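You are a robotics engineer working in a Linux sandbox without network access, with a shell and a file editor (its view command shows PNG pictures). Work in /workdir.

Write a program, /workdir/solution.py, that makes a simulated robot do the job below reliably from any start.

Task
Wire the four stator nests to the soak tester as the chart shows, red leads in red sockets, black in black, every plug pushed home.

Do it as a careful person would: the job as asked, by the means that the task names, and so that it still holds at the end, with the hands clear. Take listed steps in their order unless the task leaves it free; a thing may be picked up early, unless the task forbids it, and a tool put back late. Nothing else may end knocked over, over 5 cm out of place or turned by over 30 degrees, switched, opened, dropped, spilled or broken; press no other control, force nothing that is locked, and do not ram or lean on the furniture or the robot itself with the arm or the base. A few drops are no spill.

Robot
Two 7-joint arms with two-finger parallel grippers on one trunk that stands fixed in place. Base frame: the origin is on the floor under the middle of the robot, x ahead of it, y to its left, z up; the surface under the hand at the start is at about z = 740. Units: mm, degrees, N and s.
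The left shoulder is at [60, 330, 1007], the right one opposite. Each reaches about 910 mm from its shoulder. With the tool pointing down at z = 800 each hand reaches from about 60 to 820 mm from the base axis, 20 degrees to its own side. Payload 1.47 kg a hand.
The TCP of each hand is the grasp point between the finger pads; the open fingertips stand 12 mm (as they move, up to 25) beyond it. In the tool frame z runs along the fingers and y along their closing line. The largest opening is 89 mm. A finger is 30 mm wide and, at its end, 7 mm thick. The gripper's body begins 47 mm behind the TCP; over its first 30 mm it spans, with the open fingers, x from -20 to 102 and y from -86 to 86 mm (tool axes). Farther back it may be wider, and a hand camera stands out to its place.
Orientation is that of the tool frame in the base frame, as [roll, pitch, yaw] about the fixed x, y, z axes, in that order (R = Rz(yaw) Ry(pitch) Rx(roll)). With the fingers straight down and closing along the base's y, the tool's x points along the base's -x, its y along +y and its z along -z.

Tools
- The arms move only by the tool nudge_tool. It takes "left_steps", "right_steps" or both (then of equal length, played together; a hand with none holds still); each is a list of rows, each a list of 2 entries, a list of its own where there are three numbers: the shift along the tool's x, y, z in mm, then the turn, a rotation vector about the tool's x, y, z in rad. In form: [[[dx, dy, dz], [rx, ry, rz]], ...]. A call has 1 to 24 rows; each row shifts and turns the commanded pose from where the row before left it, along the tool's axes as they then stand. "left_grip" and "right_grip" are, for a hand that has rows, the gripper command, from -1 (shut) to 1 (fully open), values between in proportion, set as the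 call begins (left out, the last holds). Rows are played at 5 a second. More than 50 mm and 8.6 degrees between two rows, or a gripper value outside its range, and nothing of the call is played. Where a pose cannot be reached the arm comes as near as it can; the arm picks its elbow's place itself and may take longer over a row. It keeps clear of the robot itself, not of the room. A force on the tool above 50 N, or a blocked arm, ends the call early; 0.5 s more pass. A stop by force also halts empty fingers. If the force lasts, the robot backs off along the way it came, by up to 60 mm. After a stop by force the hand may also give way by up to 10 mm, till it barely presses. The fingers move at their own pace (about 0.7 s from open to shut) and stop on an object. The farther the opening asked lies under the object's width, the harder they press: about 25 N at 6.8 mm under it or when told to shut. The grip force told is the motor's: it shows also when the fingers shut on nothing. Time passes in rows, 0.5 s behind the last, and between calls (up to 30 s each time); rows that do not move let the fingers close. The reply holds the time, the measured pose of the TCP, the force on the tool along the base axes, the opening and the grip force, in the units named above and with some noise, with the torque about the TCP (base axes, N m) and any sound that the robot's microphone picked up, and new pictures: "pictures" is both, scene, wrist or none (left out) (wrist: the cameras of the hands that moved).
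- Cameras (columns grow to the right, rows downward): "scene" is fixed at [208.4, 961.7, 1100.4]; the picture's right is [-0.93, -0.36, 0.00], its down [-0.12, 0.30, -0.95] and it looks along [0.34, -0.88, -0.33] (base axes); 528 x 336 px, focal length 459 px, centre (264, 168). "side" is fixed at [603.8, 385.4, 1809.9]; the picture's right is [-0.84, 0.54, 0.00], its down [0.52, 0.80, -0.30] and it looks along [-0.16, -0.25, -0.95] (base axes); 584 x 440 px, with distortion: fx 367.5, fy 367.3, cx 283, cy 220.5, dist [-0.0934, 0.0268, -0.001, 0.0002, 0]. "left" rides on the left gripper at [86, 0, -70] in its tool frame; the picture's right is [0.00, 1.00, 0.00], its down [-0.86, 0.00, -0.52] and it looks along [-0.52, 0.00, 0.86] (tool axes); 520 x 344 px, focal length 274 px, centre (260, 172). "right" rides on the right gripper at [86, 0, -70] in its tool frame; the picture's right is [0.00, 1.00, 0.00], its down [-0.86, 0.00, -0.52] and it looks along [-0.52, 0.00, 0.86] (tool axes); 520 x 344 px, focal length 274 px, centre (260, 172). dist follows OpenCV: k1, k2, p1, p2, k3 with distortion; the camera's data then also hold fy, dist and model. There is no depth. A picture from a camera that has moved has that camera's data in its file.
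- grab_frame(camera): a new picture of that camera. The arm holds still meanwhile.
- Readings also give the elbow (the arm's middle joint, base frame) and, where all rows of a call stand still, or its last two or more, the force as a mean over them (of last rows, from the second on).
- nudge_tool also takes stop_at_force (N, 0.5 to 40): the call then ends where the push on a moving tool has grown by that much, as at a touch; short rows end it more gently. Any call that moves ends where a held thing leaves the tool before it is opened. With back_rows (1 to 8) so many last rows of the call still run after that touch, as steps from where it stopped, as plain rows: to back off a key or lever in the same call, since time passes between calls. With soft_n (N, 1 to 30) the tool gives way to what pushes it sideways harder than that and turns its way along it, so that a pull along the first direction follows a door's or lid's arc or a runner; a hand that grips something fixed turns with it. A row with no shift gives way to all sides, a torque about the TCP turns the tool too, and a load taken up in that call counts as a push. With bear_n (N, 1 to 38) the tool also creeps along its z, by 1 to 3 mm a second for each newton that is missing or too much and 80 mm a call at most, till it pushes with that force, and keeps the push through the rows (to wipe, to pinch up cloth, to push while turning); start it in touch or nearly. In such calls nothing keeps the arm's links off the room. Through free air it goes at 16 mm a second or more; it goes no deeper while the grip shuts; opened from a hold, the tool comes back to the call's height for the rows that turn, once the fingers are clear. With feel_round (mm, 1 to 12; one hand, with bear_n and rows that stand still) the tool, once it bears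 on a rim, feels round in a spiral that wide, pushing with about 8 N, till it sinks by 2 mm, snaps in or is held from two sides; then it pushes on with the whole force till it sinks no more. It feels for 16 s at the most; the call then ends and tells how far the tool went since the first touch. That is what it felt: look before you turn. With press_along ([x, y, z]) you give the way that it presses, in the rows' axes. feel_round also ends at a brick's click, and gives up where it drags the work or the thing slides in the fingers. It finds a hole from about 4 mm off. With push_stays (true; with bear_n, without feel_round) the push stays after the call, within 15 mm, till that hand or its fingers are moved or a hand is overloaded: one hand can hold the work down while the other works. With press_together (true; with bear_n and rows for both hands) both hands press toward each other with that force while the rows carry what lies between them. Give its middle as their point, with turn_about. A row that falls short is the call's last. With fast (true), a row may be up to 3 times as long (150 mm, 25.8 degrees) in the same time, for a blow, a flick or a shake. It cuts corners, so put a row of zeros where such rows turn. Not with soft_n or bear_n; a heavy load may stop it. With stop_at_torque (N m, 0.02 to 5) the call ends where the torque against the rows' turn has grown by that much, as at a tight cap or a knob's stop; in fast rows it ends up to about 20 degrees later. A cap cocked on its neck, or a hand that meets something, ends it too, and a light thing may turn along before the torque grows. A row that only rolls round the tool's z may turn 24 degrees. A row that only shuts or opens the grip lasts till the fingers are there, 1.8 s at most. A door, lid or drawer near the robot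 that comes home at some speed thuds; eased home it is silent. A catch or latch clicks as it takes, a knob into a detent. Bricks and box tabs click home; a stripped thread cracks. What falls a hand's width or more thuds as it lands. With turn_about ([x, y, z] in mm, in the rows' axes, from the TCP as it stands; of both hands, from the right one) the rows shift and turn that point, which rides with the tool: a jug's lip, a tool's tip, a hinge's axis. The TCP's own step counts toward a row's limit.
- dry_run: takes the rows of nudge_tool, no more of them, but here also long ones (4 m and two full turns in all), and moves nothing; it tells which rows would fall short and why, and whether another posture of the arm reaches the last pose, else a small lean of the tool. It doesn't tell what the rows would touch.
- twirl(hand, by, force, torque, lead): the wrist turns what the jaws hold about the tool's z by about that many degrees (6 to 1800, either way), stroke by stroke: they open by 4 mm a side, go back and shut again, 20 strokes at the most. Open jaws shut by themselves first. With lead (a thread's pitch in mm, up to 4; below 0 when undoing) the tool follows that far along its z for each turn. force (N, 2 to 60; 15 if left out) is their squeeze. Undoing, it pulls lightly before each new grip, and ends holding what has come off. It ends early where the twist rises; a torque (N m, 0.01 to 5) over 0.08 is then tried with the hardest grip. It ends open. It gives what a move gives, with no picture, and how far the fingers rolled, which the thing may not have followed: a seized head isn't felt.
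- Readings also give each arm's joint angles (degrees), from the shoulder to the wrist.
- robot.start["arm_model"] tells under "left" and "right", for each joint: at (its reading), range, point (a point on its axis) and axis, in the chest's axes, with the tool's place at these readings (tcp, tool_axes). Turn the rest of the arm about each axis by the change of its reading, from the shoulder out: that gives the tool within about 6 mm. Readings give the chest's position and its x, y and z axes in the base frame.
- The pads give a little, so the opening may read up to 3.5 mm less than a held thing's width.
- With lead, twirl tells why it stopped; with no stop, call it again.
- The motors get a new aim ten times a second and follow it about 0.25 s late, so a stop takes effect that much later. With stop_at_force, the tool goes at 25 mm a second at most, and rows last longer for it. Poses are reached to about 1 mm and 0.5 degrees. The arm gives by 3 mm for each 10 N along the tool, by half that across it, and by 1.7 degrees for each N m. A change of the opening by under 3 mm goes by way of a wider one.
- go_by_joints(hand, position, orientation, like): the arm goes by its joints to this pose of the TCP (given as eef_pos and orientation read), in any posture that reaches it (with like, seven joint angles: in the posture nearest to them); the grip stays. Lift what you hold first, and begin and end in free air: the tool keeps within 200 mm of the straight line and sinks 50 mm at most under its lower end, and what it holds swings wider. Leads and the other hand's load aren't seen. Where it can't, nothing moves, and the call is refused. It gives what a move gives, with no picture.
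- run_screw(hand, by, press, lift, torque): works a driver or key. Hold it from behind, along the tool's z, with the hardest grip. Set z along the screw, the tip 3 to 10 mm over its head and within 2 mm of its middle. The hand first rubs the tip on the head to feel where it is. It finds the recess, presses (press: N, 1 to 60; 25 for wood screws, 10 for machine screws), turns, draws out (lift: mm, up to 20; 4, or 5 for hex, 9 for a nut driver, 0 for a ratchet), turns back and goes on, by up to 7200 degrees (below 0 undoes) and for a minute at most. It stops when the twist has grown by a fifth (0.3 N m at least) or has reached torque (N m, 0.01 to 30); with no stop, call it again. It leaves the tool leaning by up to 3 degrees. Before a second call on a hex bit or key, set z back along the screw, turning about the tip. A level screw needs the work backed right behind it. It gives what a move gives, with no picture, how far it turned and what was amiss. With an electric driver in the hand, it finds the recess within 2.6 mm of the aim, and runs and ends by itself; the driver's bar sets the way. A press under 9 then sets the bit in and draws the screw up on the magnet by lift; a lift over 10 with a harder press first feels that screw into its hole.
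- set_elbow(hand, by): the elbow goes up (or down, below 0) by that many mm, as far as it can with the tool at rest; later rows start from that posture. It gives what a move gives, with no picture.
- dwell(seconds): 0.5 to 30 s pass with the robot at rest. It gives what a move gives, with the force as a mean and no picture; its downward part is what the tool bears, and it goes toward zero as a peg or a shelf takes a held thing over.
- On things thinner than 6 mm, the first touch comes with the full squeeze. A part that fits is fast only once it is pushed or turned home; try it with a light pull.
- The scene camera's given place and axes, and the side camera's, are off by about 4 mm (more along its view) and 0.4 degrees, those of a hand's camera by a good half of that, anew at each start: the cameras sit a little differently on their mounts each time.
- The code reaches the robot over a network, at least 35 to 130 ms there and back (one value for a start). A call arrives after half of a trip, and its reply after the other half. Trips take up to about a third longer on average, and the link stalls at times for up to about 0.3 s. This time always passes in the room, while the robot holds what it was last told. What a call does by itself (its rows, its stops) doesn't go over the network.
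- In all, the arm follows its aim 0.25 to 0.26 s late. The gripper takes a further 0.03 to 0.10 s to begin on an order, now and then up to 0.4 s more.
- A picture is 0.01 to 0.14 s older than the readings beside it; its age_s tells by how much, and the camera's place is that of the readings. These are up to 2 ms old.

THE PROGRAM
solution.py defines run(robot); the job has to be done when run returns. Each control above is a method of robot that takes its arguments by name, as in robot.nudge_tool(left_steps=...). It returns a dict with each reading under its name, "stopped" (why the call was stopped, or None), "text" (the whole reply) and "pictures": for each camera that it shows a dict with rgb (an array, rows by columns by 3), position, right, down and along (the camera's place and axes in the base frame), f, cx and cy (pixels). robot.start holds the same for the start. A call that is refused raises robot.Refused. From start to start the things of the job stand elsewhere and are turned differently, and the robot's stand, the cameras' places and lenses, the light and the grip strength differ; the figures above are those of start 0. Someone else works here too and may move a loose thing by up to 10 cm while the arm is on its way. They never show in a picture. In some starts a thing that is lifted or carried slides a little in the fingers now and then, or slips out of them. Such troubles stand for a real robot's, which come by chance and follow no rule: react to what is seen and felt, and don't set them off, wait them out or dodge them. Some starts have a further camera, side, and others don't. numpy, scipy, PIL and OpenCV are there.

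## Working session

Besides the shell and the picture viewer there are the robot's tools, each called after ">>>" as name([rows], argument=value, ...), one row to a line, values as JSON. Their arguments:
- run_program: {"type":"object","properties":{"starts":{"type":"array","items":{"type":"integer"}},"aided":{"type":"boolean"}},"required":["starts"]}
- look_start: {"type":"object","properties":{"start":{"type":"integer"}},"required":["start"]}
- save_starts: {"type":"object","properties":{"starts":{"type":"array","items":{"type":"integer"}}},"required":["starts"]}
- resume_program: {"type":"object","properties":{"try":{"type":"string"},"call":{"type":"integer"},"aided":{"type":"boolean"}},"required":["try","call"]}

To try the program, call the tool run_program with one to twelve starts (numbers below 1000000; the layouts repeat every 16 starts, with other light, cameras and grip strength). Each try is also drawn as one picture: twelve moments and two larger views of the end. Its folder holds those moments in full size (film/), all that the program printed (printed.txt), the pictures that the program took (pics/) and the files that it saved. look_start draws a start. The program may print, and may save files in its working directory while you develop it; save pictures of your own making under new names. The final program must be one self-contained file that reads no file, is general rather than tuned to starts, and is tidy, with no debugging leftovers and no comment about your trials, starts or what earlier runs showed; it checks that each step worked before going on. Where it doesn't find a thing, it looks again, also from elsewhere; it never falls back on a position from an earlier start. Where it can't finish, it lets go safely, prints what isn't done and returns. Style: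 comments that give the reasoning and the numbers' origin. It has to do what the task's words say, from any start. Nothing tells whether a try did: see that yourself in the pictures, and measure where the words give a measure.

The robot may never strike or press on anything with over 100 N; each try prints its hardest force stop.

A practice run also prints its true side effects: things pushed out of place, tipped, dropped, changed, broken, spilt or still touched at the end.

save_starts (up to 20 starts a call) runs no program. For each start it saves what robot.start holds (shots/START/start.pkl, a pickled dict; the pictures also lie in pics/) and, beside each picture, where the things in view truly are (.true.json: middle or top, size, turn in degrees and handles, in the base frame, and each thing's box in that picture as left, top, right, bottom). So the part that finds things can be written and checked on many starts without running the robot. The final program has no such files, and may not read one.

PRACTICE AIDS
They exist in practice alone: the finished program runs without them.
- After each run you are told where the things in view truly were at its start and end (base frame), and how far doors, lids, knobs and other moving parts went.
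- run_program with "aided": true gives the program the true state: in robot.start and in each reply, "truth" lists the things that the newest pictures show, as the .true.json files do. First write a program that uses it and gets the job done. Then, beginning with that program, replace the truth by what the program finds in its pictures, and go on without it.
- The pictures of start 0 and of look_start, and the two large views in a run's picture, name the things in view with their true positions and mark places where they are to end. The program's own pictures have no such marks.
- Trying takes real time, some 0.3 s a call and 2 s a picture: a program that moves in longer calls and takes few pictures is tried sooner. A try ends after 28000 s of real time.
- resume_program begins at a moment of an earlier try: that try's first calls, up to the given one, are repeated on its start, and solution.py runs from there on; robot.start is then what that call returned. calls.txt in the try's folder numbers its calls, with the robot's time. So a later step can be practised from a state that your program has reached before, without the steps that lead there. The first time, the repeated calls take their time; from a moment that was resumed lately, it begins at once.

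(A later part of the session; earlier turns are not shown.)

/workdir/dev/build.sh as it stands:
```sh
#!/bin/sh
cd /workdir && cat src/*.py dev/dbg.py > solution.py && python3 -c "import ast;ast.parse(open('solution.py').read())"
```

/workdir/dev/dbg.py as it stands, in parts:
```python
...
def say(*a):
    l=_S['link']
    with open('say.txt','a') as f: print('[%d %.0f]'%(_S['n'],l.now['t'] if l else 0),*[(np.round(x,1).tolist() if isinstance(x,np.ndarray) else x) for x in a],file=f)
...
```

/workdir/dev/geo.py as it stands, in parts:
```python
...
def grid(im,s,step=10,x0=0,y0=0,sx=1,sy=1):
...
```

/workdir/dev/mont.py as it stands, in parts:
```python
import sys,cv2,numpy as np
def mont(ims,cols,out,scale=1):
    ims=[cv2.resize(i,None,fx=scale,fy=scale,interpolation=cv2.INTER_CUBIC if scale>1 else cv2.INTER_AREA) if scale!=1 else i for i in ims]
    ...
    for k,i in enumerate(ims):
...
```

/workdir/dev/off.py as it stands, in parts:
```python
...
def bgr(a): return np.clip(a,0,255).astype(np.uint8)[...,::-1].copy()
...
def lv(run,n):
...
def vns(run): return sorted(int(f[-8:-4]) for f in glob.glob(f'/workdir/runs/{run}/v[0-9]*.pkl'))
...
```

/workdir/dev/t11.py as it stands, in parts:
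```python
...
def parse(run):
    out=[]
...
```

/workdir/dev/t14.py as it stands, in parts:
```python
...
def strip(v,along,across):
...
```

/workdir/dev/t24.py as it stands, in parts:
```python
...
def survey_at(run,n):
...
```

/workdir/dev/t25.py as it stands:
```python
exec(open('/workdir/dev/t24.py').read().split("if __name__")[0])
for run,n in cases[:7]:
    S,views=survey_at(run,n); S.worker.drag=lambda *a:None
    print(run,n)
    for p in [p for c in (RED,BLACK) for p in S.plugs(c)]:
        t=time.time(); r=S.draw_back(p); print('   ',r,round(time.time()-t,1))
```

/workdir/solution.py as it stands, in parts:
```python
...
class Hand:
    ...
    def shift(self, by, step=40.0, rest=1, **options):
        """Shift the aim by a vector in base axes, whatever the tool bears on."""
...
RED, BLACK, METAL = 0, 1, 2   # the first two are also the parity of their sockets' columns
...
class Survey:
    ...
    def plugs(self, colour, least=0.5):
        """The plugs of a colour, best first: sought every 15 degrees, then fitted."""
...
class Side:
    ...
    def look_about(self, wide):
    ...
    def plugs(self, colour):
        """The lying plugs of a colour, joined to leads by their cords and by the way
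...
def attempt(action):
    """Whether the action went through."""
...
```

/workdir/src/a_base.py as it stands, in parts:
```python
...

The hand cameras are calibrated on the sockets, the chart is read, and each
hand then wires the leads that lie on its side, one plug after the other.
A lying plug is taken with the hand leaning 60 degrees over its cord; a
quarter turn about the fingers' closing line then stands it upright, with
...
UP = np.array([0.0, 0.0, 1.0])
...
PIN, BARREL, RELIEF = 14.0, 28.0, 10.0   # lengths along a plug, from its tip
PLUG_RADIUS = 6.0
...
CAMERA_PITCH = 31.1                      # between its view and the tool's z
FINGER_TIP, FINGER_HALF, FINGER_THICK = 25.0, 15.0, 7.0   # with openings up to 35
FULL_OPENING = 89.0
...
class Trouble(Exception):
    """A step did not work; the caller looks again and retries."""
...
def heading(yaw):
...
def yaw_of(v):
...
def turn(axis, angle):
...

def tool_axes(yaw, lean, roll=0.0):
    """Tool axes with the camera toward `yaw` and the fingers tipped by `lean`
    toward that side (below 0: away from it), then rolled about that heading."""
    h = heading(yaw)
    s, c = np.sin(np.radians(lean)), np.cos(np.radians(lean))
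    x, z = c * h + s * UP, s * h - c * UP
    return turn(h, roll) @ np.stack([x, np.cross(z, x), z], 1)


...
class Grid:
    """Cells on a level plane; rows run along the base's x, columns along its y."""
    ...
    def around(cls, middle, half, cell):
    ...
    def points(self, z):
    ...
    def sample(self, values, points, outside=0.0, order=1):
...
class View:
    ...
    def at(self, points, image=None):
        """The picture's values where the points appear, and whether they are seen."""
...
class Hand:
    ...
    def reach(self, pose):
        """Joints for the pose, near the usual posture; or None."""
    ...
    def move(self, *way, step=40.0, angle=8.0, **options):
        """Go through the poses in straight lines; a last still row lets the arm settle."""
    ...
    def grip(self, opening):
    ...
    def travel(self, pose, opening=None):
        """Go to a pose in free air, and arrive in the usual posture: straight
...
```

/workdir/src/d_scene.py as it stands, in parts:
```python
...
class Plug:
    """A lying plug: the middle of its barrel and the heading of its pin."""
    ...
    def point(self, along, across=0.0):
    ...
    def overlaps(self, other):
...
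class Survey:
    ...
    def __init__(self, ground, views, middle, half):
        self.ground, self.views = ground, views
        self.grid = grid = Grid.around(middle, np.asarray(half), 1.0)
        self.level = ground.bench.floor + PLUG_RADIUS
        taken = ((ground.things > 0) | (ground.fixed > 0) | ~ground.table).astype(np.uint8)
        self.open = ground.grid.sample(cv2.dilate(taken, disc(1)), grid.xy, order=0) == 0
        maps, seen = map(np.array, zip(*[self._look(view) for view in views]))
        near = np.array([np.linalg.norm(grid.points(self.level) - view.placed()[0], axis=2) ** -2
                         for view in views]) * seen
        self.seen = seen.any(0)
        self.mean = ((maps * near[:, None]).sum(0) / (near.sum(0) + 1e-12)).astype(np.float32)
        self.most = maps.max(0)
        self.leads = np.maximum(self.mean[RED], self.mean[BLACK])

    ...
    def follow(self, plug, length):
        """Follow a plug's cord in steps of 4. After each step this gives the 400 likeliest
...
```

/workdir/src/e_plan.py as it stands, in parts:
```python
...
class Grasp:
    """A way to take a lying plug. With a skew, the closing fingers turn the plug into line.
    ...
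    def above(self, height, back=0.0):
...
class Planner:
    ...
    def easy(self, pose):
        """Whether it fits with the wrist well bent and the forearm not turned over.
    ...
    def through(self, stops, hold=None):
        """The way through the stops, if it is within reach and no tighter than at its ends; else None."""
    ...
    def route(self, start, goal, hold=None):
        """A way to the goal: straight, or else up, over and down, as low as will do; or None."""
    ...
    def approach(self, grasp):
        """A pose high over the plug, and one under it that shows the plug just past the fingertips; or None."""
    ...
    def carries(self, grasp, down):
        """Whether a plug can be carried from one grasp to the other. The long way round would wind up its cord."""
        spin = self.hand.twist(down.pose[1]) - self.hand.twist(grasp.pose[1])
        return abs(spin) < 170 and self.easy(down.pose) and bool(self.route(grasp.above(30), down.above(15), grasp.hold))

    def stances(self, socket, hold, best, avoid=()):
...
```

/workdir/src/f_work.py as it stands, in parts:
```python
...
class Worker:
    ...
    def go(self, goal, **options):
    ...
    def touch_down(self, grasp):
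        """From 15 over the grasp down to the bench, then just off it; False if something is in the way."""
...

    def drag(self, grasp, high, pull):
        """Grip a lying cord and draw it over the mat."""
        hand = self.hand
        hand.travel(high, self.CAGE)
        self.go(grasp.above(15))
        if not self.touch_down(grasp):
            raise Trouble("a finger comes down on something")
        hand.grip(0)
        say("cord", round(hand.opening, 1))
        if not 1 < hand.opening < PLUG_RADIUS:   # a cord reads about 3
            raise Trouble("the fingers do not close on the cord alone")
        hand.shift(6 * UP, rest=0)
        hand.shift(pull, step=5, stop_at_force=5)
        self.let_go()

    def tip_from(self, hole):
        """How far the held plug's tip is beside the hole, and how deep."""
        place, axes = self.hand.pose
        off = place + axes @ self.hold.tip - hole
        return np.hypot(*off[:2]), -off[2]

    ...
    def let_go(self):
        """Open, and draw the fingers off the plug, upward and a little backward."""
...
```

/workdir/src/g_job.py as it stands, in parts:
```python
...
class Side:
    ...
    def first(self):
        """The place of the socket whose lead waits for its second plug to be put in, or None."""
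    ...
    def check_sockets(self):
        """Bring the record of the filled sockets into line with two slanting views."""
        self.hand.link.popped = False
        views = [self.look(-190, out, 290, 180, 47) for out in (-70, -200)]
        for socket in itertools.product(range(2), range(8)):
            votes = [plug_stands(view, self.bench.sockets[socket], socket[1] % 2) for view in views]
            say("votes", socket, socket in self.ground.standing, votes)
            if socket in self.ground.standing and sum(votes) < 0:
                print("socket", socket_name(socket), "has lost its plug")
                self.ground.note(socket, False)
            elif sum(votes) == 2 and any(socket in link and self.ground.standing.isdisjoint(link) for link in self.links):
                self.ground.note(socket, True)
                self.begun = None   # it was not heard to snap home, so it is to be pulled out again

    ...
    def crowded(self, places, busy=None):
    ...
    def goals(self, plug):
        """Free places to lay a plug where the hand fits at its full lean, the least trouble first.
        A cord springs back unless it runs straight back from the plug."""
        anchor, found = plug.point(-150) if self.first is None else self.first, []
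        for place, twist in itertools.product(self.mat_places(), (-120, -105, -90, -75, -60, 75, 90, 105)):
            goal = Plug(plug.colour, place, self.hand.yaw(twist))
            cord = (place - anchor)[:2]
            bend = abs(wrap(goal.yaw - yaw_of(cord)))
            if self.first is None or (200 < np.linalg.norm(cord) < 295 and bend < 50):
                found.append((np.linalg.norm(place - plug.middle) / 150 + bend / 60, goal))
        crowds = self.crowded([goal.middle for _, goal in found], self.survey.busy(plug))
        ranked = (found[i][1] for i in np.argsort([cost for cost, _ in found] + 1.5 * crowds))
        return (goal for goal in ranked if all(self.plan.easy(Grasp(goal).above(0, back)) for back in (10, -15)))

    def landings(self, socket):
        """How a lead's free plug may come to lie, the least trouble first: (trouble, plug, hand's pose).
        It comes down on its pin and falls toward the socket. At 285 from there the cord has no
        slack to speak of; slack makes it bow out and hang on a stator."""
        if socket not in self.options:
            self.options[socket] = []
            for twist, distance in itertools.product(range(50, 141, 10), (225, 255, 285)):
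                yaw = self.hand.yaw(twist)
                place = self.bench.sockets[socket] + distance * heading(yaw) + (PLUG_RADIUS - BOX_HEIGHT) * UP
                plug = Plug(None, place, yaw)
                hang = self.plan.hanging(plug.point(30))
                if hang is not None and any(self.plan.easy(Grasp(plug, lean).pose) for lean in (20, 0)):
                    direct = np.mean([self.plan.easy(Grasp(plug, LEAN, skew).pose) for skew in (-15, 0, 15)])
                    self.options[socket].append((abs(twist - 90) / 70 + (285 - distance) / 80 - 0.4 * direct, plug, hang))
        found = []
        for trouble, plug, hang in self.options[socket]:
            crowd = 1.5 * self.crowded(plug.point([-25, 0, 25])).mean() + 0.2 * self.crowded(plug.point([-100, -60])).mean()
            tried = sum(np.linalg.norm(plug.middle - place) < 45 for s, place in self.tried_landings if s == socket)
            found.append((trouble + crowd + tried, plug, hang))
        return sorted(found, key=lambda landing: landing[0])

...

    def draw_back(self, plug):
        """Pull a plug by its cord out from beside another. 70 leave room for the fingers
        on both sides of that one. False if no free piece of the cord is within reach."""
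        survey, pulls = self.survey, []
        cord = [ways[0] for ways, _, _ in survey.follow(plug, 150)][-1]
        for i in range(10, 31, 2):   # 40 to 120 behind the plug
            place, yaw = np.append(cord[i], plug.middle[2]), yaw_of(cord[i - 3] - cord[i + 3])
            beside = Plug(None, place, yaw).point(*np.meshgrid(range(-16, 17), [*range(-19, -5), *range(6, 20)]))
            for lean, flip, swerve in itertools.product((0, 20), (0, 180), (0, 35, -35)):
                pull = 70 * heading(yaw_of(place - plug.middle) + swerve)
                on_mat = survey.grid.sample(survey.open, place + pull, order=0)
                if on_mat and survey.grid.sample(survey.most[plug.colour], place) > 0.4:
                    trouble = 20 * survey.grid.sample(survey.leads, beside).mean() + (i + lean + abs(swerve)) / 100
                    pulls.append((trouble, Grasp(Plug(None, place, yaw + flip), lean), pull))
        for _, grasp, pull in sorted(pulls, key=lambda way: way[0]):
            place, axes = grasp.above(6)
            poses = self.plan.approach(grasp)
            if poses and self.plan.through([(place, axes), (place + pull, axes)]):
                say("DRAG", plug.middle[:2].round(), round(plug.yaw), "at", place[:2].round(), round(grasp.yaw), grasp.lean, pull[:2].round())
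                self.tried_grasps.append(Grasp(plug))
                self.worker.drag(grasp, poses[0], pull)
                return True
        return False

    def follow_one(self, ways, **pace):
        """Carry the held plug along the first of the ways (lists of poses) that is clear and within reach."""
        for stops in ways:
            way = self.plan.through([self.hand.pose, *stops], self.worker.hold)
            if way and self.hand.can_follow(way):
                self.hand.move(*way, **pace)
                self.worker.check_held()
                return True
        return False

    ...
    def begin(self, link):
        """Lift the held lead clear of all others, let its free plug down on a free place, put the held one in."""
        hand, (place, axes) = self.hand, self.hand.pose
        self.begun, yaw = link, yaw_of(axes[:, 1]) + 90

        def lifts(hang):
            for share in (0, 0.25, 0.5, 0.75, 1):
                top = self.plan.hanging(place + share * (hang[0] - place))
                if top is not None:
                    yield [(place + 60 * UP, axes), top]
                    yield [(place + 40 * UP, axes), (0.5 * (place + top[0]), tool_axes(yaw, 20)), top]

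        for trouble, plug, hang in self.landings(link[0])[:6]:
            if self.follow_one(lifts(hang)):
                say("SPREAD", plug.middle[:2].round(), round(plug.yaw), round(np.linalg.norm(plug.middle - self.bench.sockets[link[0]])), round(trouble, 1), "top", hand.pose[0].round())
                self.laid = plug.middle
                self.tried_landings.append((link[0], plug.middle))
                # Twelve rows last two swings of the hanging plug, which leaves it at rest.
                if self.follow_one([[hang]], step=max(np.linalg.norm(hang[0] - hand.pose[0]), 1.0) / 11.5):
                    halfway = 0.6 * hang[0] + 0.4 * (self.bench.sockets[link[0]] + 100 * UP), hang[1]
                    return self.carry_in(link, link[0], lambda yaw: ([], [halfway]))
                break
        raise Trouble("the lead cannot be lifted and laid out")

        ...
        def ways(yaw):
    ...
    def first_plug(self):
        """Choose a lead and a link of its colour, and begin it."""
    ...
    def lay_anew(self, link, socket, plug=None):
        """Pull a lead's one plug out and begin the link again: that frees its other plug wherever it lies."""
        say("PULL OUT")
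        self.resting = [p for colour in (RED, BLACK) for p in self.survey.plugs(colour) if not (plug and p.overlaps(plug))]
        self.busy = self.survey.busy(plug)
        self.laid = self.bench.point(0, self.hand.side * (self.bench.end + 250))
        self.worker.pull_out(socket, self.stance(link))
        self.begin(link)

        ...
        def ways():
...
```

>>> resume_program(try="020_start47", call=73, aided=true)

```text
start 47: the program ran to its end; ended at 469 s after 238 calls; force stops 0; side effects: none; picture: runs/022_start47/film.png
truly, at the start (base frame, mm): red lead middle [381.0, 480.0, 743.0]; red plug middle [400.0, 372.0, 746.0], turned -163.0 degrees; red plug middle [436.0, 385.0, 746.0], turned -163.0 degrees; black lead middle [432.0, -350.0, 743.0]; black plug middle [428.0, -240.0, 746.0], turned -14.0 degrees; black plug middle [465.0, -245.0, 746.0], turned -180.0 degrees; red lead middle [526.0, -316.0, 743.0]; red plug middle [504.0, -209.0, 746.0], turned -172.0 degrees; red plug middle [542.0, -208.0, 746.0], turned -144.0 degrees; black lead middle [499.0, 425.0, 743.0]; black plug middle [517.0, 317.0, 746.0], turned -168.0 degrees; black plug middle [553.0, 330.0, 746.0], turned 29.0 degrees; red lead middle [581.0, 516.0, 744.0]; red plug middle [559.0, 414.0, 746.0], turned -173.0 degrees; red plug middle [602.0, 403.0, 746.0], turned -178.0 degrees; black lead middle [659.0, -319.0, 743.0]
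truly, at the end (base frame, mm): red lead middle [394.0, 537.0, 742.0]; red plug middle [400.0, 435.0, 746.0], turned -176.0 degrees; red plug middle [414.0, 426.0, 746.0], turned 7.0 degrees; black lead middle [432.0, -350.0, 743.0]; black plug middle [428.0, -240.0, 746.0], turned -14.0 degrees; black plug middle [465.0, -245.0, 746.0], turned -180.0 degrees; red lead middle [526.0, -316.0, 743.0]; red plug middle [504.0, -209.0, 746.0], turned -172.0 degrees; red plug middle [542.0, -208.0, 746.0], turned -144.0 degrees; black lead middle [599.0, 121.0, 810.0]; black plug middle [504.0, 195.0, 782.0], turned -146.0 degrees; black plug middle [617.0, -1.0, 782.0], turned -103.0 degrees; red lead middle [575.0, 147.0, 806.0]; red plug middle [617.0, 47.0, 782.0], turned 149.0 degrees; red plug middle [504.0, 243.0, 782.0], turned -179.0 degrees; black lead middle [659.0, -319.0, 743.0]
TRUTH  -- -- -- -- r0 b0 -- -- | r0 b0 -- -- -- -- -- -- |
real 654 s, cpu 43
```

```bash
cd /workdir && cat runs/022_start47/say.txt | cut -c1-400
```

```text
[87 83] squeezed [417.3, 380.6, 745.9]
[95 88] [(array([407., 377., 746.]), np.float64(-67.40621093577073)), (array([421., 382., 746.]), np.float64(-73.39743734805843))]
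[95 88] DRAG [407.0, 377.0] -67 at [364.0, 477.0] -72 0 [14.0, 69.0]
[101 99] touch 0.3
[103 101] cord 2.7
[108 107] True
[124 126] squeezed [534.4, 325.3, 745.9]
[132 131] [(array([526., 321., 746.]), np.float64(-67.58793055779373)), (array([538., 325., 746.]), np.float64(-74.50252272143152))]
[132 131] DRAG [526.0, 321.0] -68 at [496.0, 393.0] -69 0 [-27.0, 64.0]
[139 145] touch 0.3
[141 146] cord 2.9
[146 153] True
[154 158] [(array([559., 416., 746.]), -83, False), (array([601., 405., 746.]), -89, False), (array([413., 428., 746.]), -86, False), (array([398., 437., 746.]), -80, False), (array([526., 367., 746.]), -78, True), (array([695., 402., 746.]), -60, True), (array([496., 383., 746.]), -68, True), (array([662., 382., 746.]), -58, True)]
[160 167] TAKE [496.0, 382.0] -68 60.0 0 cl 0.0
[164 180] close [0.7, -0.5, 0.0] 0 0.94
[168 186] touch -0.0
[171 188] slip -1.5 1.61 12.8
[174 192] SPREAD [504.0, 480.0] 90 286 -0.1 top [479.0, 355.0, 1169.0]
[177 195] CARRY black 1 psi -160.0 0
[182 211] push 6 [1.3, 10.5] False
[183 228] push 18 [0.4, 12.4] False
[184 235] push 18 [0.2, 13.5] True
[185 236] push 18 [1.8, 14.9] True
[193 244] Z black1 0
[196 246] loose [(303, 18, 0.92, True)] of 3 2
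[196 246] TAKE [510.0, 497.0] 88 60.0 0 cl 0.0
[200 257] close [0.1, 1.7, 0.0] 0 0.87
[203 262] touch -0.1
[206 264] slip -3.0 1.27 12.3
[210 266] slip -0.5 1.3 12.4
[212 268] CARRY black C psi -160.0 4
[219 295] push 6 [3.0, 10.6] False
[220 312] push 18 [3.3, 12.3] False
[221 318] push 18 [1.2, 15.8] True
[222 320] push 18 [2.0, 15.9] True
[230 329] Z blackC 0
[233 331] TAKE [602.0, 405.0] -90 60.0 0 cl 0.0
[237 339] close [0.0, -1.0, 0.0] 0 0.95
[240 344] touch -0.0
[243 346] slip -1.75 1.49 12.5
[246 350] SPREAD [504.0, 498.0] 90 256 0.3 top [608.0, 374.0, 1169.0]
[249 353] CARRY red 1 psi -170.0 0
[256 372] push 6 [1.0, 11.0] False
[257 378] push 18 [0.9, 14.1] True
[258 380] push 18 [1.8, 15.0] True
[266 388] Z red1 0
[269 389] loose [(239, 44, 0.93, True)] of 3 2
[269 389] TAKE [543.0, 477.0] 111 60.0 0 cl 0.0
[273 401] close [-0.4, 1.0, 0.0] 0 0.9
[275 404] touch 0.1
[278 406] slip -2.0 1.27 12.0
[282 409] slip 1.5 1.3 12.0
[284 410] CARRY red C psi -170.0 4
[294 448] push 6 [1.8, 11.7] False
[295 452] push 18 [2.6, 15.2] True
[296 453] push 18 [4.4, 15.8] True
[306 464] Z redC 0
```

```bash
cd /workdir && python3 - <<'EOF'
def sub(f,a,b):
    s=open(f).read(); assert s.count(a)==1,(f,a,s.count(a)); open(f,'w').write(s.replace(a,b))
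def between(f,a,b,new):
    s=open(f).read(); i=s.index(a); j=s.index(b,i); open(f,'w').write(s[:i]+new+s[j:])
between('src/f_work.py','    def drag(self','    def tip_from','''    def carry_cord(self, grasp, high, way):
        """Grip a lying cord, take it along the way and let it go."""
        hand = self.hand
        hand.travel(high, self.CAGE)
        self.go(grasp.above(15))
        if not self.touch_down(grasp):
            raise Trouble("a finger comes down on something")
        hand.grip(0)
        say("cord", round(hand.opening, 1))
        if not 1 < hand.opening < PLUG_RADIUS:   # a cord reads about 3
            raise Trouble("the fingers do not close on the cord alone")
        hand.move(*way, step=15)
        self.let_go()

''')
between('src/g_job.py','    def draw_back(self','    def follow_one','''    def set_aside(self, plug):
        """Lift a plug by its cord and lay it 75 to one side; dragged flat, it would take its twin along.
        False if no piece of the cord is within reach."""
        survey, busy, found = self.survey, self.survey.busy(plug), []
        cord = [ways[0] for ways, _, _ in survey.follow(plug, 150)][-1]
        for i, swerve in itertools.product(range(10, 31, 2), (60, 90, 120, -60, -90, -120)):   # 40 to 120 behind it
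            piece = Plug(None, np.append(cord[i], plug.middle[2]), yaw_of(cord[i - 3] - cord[i + 3]))
            aside = 75 * heading(plug.yaw + swerve)
            goals = np.array([piece.middle, plug.middle, plug.point(35)]) + aside
            if survey.grid.sample(survey.open, goals, order=0).all() and survey.grid.sample(survey.leads, cord[i]) > 0.3:
                fingers = piece.point(*np.meshgrid(range(-16, 17), [*range(-19, -5), *range(6, 20)]))
                trouble = 20 * survey.grid.sample(survey.leads, fingers).mean() + self.crowded(goals, busy).mean()
                found += [(trouble + (i + lean) / 100, Grasp(Plug(None, piece.middle, piece.yaw + flip), lean), aside)
                          for lean in (0, 20) for flip in (0, 180)]
        for _, grasp, aside in sorted(found, key=lambda choice: choice[0])[:60]:
            (place, axes), ahead = grasp.above(5), plug.point(BARREL) - grasp.plug.middle
            top = place + 0.6 * ahead + (np.linalg.norm(ahead) + 15) * UP   # where the plug hangs free
            poses = self.plan.approach(grasp)
            way = poses and self.plan.through([(stop, axes) for stop in (place, top, top + aside, place + aside)])
            if way:
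                say("ASIDE", plug.middle[:2].round(), round(plug.yaw), "at", place[:2].round(), round(grasp.yaw), grasp.lean, aside[:2].round())
                self.tried_grasps.append(Grasp(plug))
                self.worker.carry_cord(grasp, poses[0], way)
                return True
        return False

''')
s=open('src/g_job.py').read().replace('draw_back','set_aside'); open('src/g_job.py','w').write(s)
EOF
sed -i 's/draw_back/set_aside/; s/worker.drag/worker.carry_cord/' dev/t25.py; python3 dev/t25.py
```

```text
020_start32 572
ASIDE [505.0, 369.0] -39 at [418.0, 435.0] -37 0 [70.0, 27.0]
    True 0.2
ASIDE [520.0, 389.0] -9 at [412.0, 408.0] -7 0 [47.0, 58.0]
    True 0.3
020_start32 907
ASIDE [506.0, 368.0] -40 at [419.0, 434.0] -36 0 [71.0, 26.0]
    True 0.3
ASIDE [521.0, 391.0] -7 at [413.0, 407.0] -6 0 [45.0, 60.0]
    True 0.3
016_start22 302
ASIDE [588.0, 349.0] -18 at [525.0, 370.0] 162 0 [24.0, 71.0]
    True 0.3
ASIDE [594.0, 364.0] -29 at [541.0, 395.0] -30 0 [36.0, 66.0]
    True 0.3
016_start22 420
ASIDE [588.0, 350.0] -17 at [525.0, 371.0] 163 0 [22.0, 72.0]
    True 0.3
ASIDE [594.0, 364.0] -29 at [540.0, 394.0] -29 0 [36.0, 66.0]
    True 0.3
015_start21 556
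ASIDE [608.0, -218.0] 96 at [615.0, -280.0] 97 0 [68.0, -31.0]
    True 0.3
ASIDE [592.0, -219.0] 89 at [589.0, -281.0] 87 0 [-66.0, -36.0]
    True 0.3
019_start38 657
ASIDE [460.0, 556.0] 103 at [472.0, 496.0] 94 0 [72.0, -22.0]
    True 0.2
ASIDE [591.0, 346.0] -23 at [535.0, 370.0] -22 0 [30.0, 69.0]
    True 0.2
ASIDE [602.0, 368.0] -25 at [548.0, 397.0] -33 0 [32.0, 68.0]
    True 0.2
019_start40 764
ASIDE [651.0, -152.0] 10 at [590.0, -162.0] 7 0 [13.0, -74.0]
    True 0.3
ASIDE [640.0, -177.0] 20 at [583.0, -198.0] 18 0 [25.0, -71.0]
    True 0.3
```

```bash
cd /workdir && sh dev/build.sh && cat >> solution.py <<'EOF'
def _t(S):
    h=S.hand; done=[]
    for c in (RED,BLACK,RED):
        S.look_about(False)
        P=[p for p in S.plugs(c) if p.partner and 33<np.linalg.norm(p.middle-p.partner.middle)<46]
        a=None
        for p in P:
            mid=Plug(None,(p.middle+p.partner.middle)/2,p.yaw); g=Grasp(mid,0); a=S.plan.approach(g)
            if a: break
        if not a: continue
        h.travel(a[0],70); h.move(g.above(30),g.above(8)); h.shift(-12*UP,step=2,stop_at_force=3); h.shift(1.5*UP); h.grip(26); h.grip(50); h.shift(60*UP)
        say('squeezed',mid.middle)
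        S.look_about(False)
        P=[q for q in S.plugs(p.colour) if np.linalg.norm(q.middle-mid.middle)<40]
        say([(q.middle.round(),q.yaw) for q in P])
        say(attempt(lambda:S.set_aside(P[0])))
    S.look_about(False)
    say([(q.middle.round(),round(q.yaw),q.partner is not None) for c in (0,1) for q in S.plugs(c)])
RESUME=('020_start47',73,_t)
EOF
```

```text
(no output)
```

>>> resume_program(try="020_start47", call=73, aided=true)

```text
start 47: the program ran to its end; ended at 182 s after 97 calls; force stops 0; side effects: none; picture: runs/023_start47/film.png
truly, at the start (base frame, mm): red lead middle [381.0, 480.0, 743.0]; red plug middle [400.0, 372.0, 746.0], turned -163.0 degrees; red plug middle [436.0, 385.0, 746.0], turned -163.0 degrees; black lead middle [432.0, -350.0, 743.0]; black plug middle [428.0, -240.0, 746.0], turned -14.0 degrees; black plug middle [465.0, -245.0, 746.0], turned -180.0 degrees; red lead middle [526.0, -316.0, 743.0]; red plug middle [504.0, -209.0, 746.0], turned -172.0 degrees; red plug middle [542.0, -208.0, 746.0], turned -144.0 degrees; black lead middle [499.0, 425.0, 743.0]; black plug middle [517.0, 317.0, 746.0], turned -168.0 degrees; black plug middle [553.0, 330.0, 746.0], turned 29.0 degrees; red lead middle [581.0, 516.0, 744.0]; red plug middle [559.0, 414.0, 746.0], turned -173.0 degrees; red plug middle [602.0, 403.0, 746.0], turned -178.0 degrees; black lead middle [659.0, -319.0, 743.0]
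truly, at the end (base frame, mm): red lead middle [417.0, 516.0, 743.0]; red plug middle [416.0, 395.0, 746.0], turned 12.0 degrees; red plug middle [467.0, 431.0, 746.0], turned 3.0 degrees; black lead middle [432.0, -350.0, 743.0]; black plug middle [428.0, -240.0, 746.0], turned -14.0 degrees; black plug middle [465.0, -245.0, 746.0], turned -180.0 degrees; red lead middle [526.0, -316.0, 743.0]; red plug middle [504.0, -209.0, 746.0], turned -172.0 degrees; red plug middle [542.0, -208.0, 746.0], turned -144.0 degrees; black lead middle [567.0, 432.0, 745.0]; black plug middle [597.0, 342.0, 746.0], turned 27.0 degrees; black plug middle [550.0, 318.0, 746.0], turned -7.0 degrees; red lead middle [581.0, 515.0, 744.0]; red plug middle [551.0, 411.0, 746.0], turned 180.0 degrees; red plug middle [604.0, 404.0, 746.0], turned -178.0 degrees; black lead middle [659.0, -319.0, 743.0]
TRUTH  -- -- -- -- -- -- -- -- | -- -- -- -- -- -- -- -- |
real 149 s, cpu 21
```

```bash
cd /workdir && cat runs/023_start47/say.txt | cut -c1-400; cat > dev/t28.py <<'EOF'
exec(open('/workdir/dev/off.py').read())
run=sys.argv[1]; ns=[k for k in vns(run)]; g=Grid.around([540,450],np.array([230,200]),1)
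V=[lv(run,k) for k in ns]; V=[v for v in V if v.tcp[1]>380]
ims=[top(bgr(v.at(g.points(746))[0]*1.3)) for v in V][-8:]
while len(ims)%4: ims.append(0*ims[0])
cv2.imwrite('/workdir/out/m.png',np.vstack([np.hstack(ims[i:i+4]) for i in range(0,len(ims),4)]))
EOF
python3 dev/t28.py 023_start47
```

```text
[87 85] squeezed [417.3, 380.5, 745.9]
[95 90] [(array([420., 381., 746.]), np.float64(-72.6771324579879)), (array([407., 376., 746.]), np.float64(-64.68578936901535))]
[95 90] ASIDE [420.0, 381.0] -73 at [401.0, 456.0] -77 0 [51.0, 55.0]
[101 100] touch 0.6
[103 102] cord 2.7
[108 111] True
[124 130] squeezed [534.3, 325.0, 745.9]
[132 136] [(array([524., 321., 746.]), np.float64(-68.50061149105738)), (array([536., 325., 746.]), np.float64(-76.52841833860963))]
[132 136] ASIDE [524.0, 321.0] -69 at [511.0, 357.0] -68 0 [70.0, 27.0]
[138 146] touch 0.5
[140 148] cord 2.7
[144 155] True
[158 166] [(array([604., 406., 746.]), -88, False), (array([467., 433., 746.]), -88, False), (array([551., 413., 746.]), -90, False), (array([415., 397., 746.]), -86, False), (array([596., 343., 746.]), -63, False), (array([695., 401., 746.]), -60, True), (array([550., 320., 746.]), -98, False), (array([662., 381., 746.]), -58, True)]
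```

View /workdir/out/m.png

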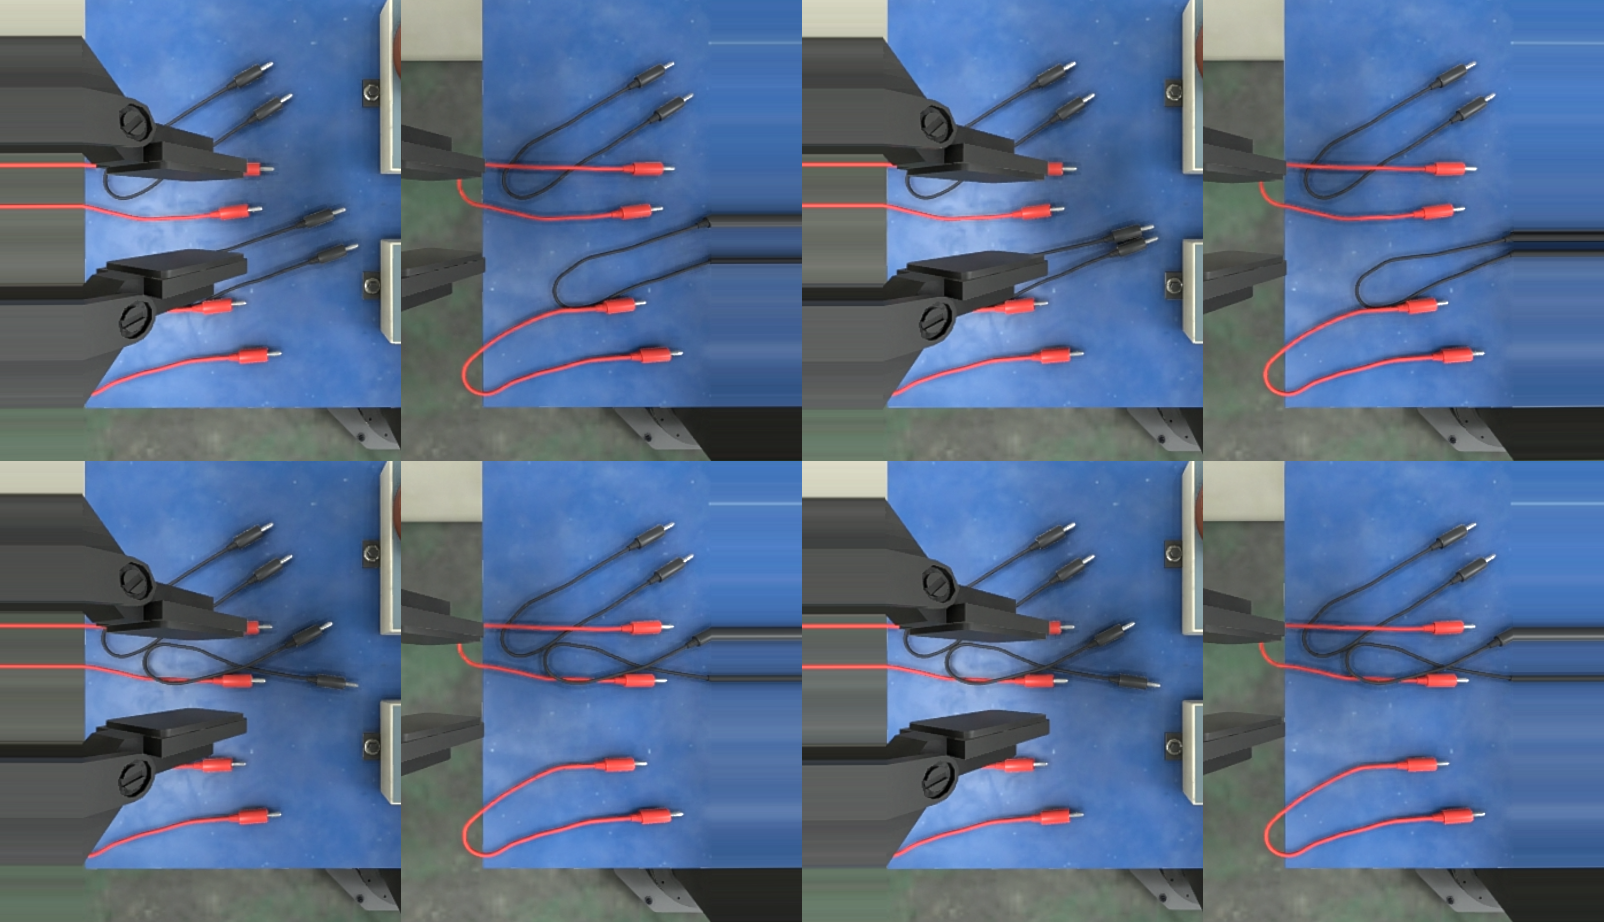

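```bash
cd /workdir && ls runs/016_start30 | grep -v -E '^[vs][0-9]{4}.pkl' ; ls runs/016_start30/film | head -40; ls runs/016_start30/pics | head -5; ls runs/016_start30/pics | wc -l; cat runs/016_start30/printed.txt | tail -5; du -sh runs/016_start30
```

```text
calls.txt
end.png
film
film.png
log.txt
pics
printed.txt
say.txt
solution.py
00_0s.png
01_38s.png
02_70s.png
03_106s.png
04_160s.png
05_201s.png
06_287s.png
07_367s.png
08_515s.png
09_711s.png
10_789s.png
11_920s.png
000_left.json
000_left.png
000_right.json
000_right.png
000_scene.json
252
the chart says A to 2, B to 4, C to 1, D to 3
right hand: the plug does not snap home
all eight leads are wired
real 1644 s, cpu 67
122M	runs/016_start30
```

```bash
cd /workdir && python3 - <<'EOF'
def sub(f,a,b):
    s=open(f).read(); assert s.count(a)==1,(f,a,s.count(a)); open(f,'w').write(s.replace(a,b))
f='src/a_base.py'
sub(f,'''The hand cameras are calibrated on the sockets, the chart is read, and each
hand then wires the leads that lie on its side, one plug after the other.
A lying plug''','''The hand cameras are calibrated on the sockets and the chart is read. The hands
then take turns, each wiring one of the leads that lie on its side: it lifts the
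lead clear, lays one plug out on the mat, puts the other in, and fetches the first.
A lying plug''')
sub(f,'''FINGER_TIP, FINGER_HALF, FINGER_THICK = 25.0, 15.0, 7.0   # with openings up to 35''','''FINGER_TIP, FINGER_HALF = 25.0, 15.0     # its end, with openings up to 35, and half its width''')
sub(f,'''def tool_axes(yaw, lean, roll=0.0):
    """Tool axes with the camera toward `yaw` and the fingers tipped by `lean`
    toward that side (below 0: away from it), then rolled about that heading."""''','''def tool_axes(yaw, lean):
    """Tool axes with the camera toward `yaw` and the fingers tipped by `lean` toward that side (below 0: away)."""''')
sub(f,'''    return turn(h, roll) @ np.stack([x, np.cross(z, x), z], 1)''','''    return np.stack([x, np.cross(z, x), z], 1)''')
f='src/g_job.py'
sub(f,'for trouble, plug, hang in self.landings(link[0])[:6]:','for _, plug, hang in self.landings(link[0])[:6]:')
sub(f,', round(trouble, 1), "top"',', round(_, 1), "top"')
EOF
cat > dev/final.sh <<'EOF'
#!/bin/sh
# the sources without their logging lines
cd /workdir && cat src/*.py | grep -v -E '^\s*(say\(|self\.hole = hole$)' > ${1:-solution.py} && python3 -c "import ast;ast.parse(open('${1:-solution.py}').read())"
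EOF
sh dev/final.sh out/final.py; python3 - <<'EOF'
import ast,re,collections
s=open('/workdir/out/final.py').read(); t=ast.parse(s)
for i,l in enumerate(s.split('\n'),1):
    if len(l)>120: print('long',i,len(l),l.strip()[:60])
loads=collections.Counter(n.id for n in ast.walk(t) if isinstance(n,ast.Name) and isinstance(n.ctx,ast.Load))
attrs=collections.Counter(n.attr for n in ast.walk(t) if isinstance(n,ast.Attribute) and isinstance(n.ctx,ast.Load))
for n in ast.walk(t):
    if isinstance(n,(ast.FunctionDef,ast.ClassDef)) and not n.name.startswith('__') and not loads[n.name] and not attrs[n.name]: print('unused def',n.name)
    if isinstance(n,ast.Attribute) and isinstance(n.ctx,ast.Store) and not attrs[n.attr]: print('unused attr',n.attr)
    if isinstance(n,ast.Name) and isinstance(n.ctx,ast.Store) and not loads[n.id] and not attrs[n.id] and n.id!='_': print('unused',n.id)
    if isinstance(n,ast.FunctionDef):
        L={m.id for m in ast.walk(n) if isinstance(m,ast.Name) and isinstance(m.ctx,ast.Load)}
        for m in ast.walk(n):
            if isinstance(m,ast.Name) and isinstance(m.ctx,ast.Store) and m.id not in L and m.id!='_': print('unused local',n.name,m.id)
        for a in n.args.args:
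            if a.arg not in L and a.arg!='self': print('unused arg',n.name,a.arg)
print(len(s.split('\n')))
EOF
grep -n "tool_axes(" src/*.py | cut -c1-170
```

```text
long 928 121 return abs(spin) < 170 and self.easy(down.pose) and bool(sel
long 1271 122 elif sum(votes) == 2 and any(socket in link and self.ground.
long 1346 122 self.options[socket].append((abs(twist - 90) / 70 + (285 - d
long 1349 124 crowd = 1.5 * self.crowded(plug.point([-25, 0, 25])).mean() 
long 1399 121 if survey.grid.sample(survey.open, goals, order=0).all() and
long 1509 123 self.resting = [p for colour in (RED, BLACK) for p in self.s
unused def run
unused attr views
1642
src/a_base.py:77:def tool_axes(yaw, lean):
src/a_base.py:88:    axes = tool_axes(yaw, CAMERA_PITCH - tilt)
src/a_base.py:384:        self.travel((np.array([380.0, self.side * 400, 1060.0]), tool_axes(self.yaw(-135), 0)), OPENING)
src/e_plan.py:41:        axes = tool_axes(yaw, -np.degrees(np.arctan2(self.axis[0], self.axis[2])))
src/e_plan.py:52:        self.pin, axes = heading(self.yaw), tool_axes(self.yaw, lean)
src/e_plan.py:155:            pose = np.append(place[:2], self.bench.floor + HANG) + 45 * heading(yaw), tool_axes(yaw, LEAN)
src/g_job.py:248:                    yield [(place + 40 * UP, axes), (0.5 * (place + top[0]), tool_axes(yaw, 20)), top]
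src/g_job.py:269:                lifted = place + 0.35 * (first - place) + 130 * UP, tool_axes(yaw_of(axes[:, 1]) + 90, lean)
```

```bash
cd /workdir && python3 - <<'EOF'
def sub(f,a,b):
    s=open(f).read(); assert s.count(a)==1,(f,a,s.count(a)); open(f,'w').write(s.replace(a,b))
sub('src/d_scene.py','''        self.ground, self.views = ground, views
''','''        self.ground = ground
''')
sub('src/e_plan.py','''        return abs(spin) < 170 and self.easy(down.pose) and bool(self.route(grasp.above(30), down.above(15), grasp.hold))
''','''        return abs(spin) < 170 and self.easy(down.pose) and self.route(grasp.above(30), down.above(15), grasp.hold)
''')
f='src/g_job.py'
sub(f,'''            if socket in self.ground.standing and sum(votes) < 0:
''','''            unwired = any(socket in link and self.ground.standing.isdisjoint(link) for link in self.links)
            if socket in self.ground.standing and sum(votes) < 0:
''')
sub(f,'''            elif sum(votes) == 2 and any(socket in link and self.ground.standing.isdisjoint(link) for link in self.links):
''','''            elif unwired and sum(votes) == 2:
''')
sub(f,'''                    self.options[socket].append((abs(twist - 90) / 70 + (285 - distance) / 80 - 0.4 * direct, plug, hang))
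''','''                    trouble = abs(twist - 90) / 70 + (285 - distance) / 80 - 0.4 * direct
                    self.options[socket].append((trouble, plug, hang))
''')
sub(f,'''            crowd = 1.5 * self.crowded(plug.point([-25, 0, 25])).mean() + 0.2 * self.crowded(plug.point([-100, -60])).mean()
''','''            crowd = self.crowded(plug.point([25, 0, -25, -60, -100])) @ [0.5, 0.5, 0.5, 0.1, 0.1]   # the plug, its cord
''')
sub(f,'''            if survey.grid.sample(survey.open, goals, order=0).all() and survey.grid.sample(survey.leads, cord[i]) > 0.3:
''','''            on_mat = survey.grid.sample(survey.open, goals, order=0).all()
            if on_mat and survey.grid.sample(survey.leads, piece.middle) > 0.3:
''')
sub(f,'''        self.resting = [p for colour in (RED, BLACK) for p in self.survey.plugs(colour) if not (plug and p.overlaps(plug))]
''','''        lying = self.survey.plugs(RED) + self.survey.plugs(BLACK)
        self.resting = [p for p in lying if not (plug and p.overlaps(plug))]
''')
sub(f,'''        crowds = self.crowded([goal.middle for _, goal in found], self.survey.busy(plug))
''','''        crowds = self.crowded(np.reshape([goal.middle for _, goal in found], (-1, 3)), self.survey.busy(plug))
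''')
EOF
sh dev/final.sh out/final.py; awk 'length>120{print FILENAME": "FNR}' out/final.py; python3 - <<'EOF'
exec(open('/workdir/dev/t24.py').read().split("if __name__")[0])
S,views=survey_at('020_start39',405); S.worker.take=lambda *a:None; S.worker.regrip=lambda *a:None; S.begin=lambda l:print('begin',l)
S.first_plug()
S,views=survey_at('020_start32',572); S.worker.carry_cord=lambda *a:None; S.first_plug()
print(S.crowded(np.reshape([],(-1,3))))
EOF
sh dev/build.sh; rm -rf old/src_v6; cp -r src old/src_v6
```

```text
TAKE [765.0, -256.0] 56 60.0 0 cl 0.0
begin ((0, 6), (1, 2))
ASIDE [505.0, 369.0] -39 at [418.0, 435.0] -37 0 [70.0, 27.0]
[]
```

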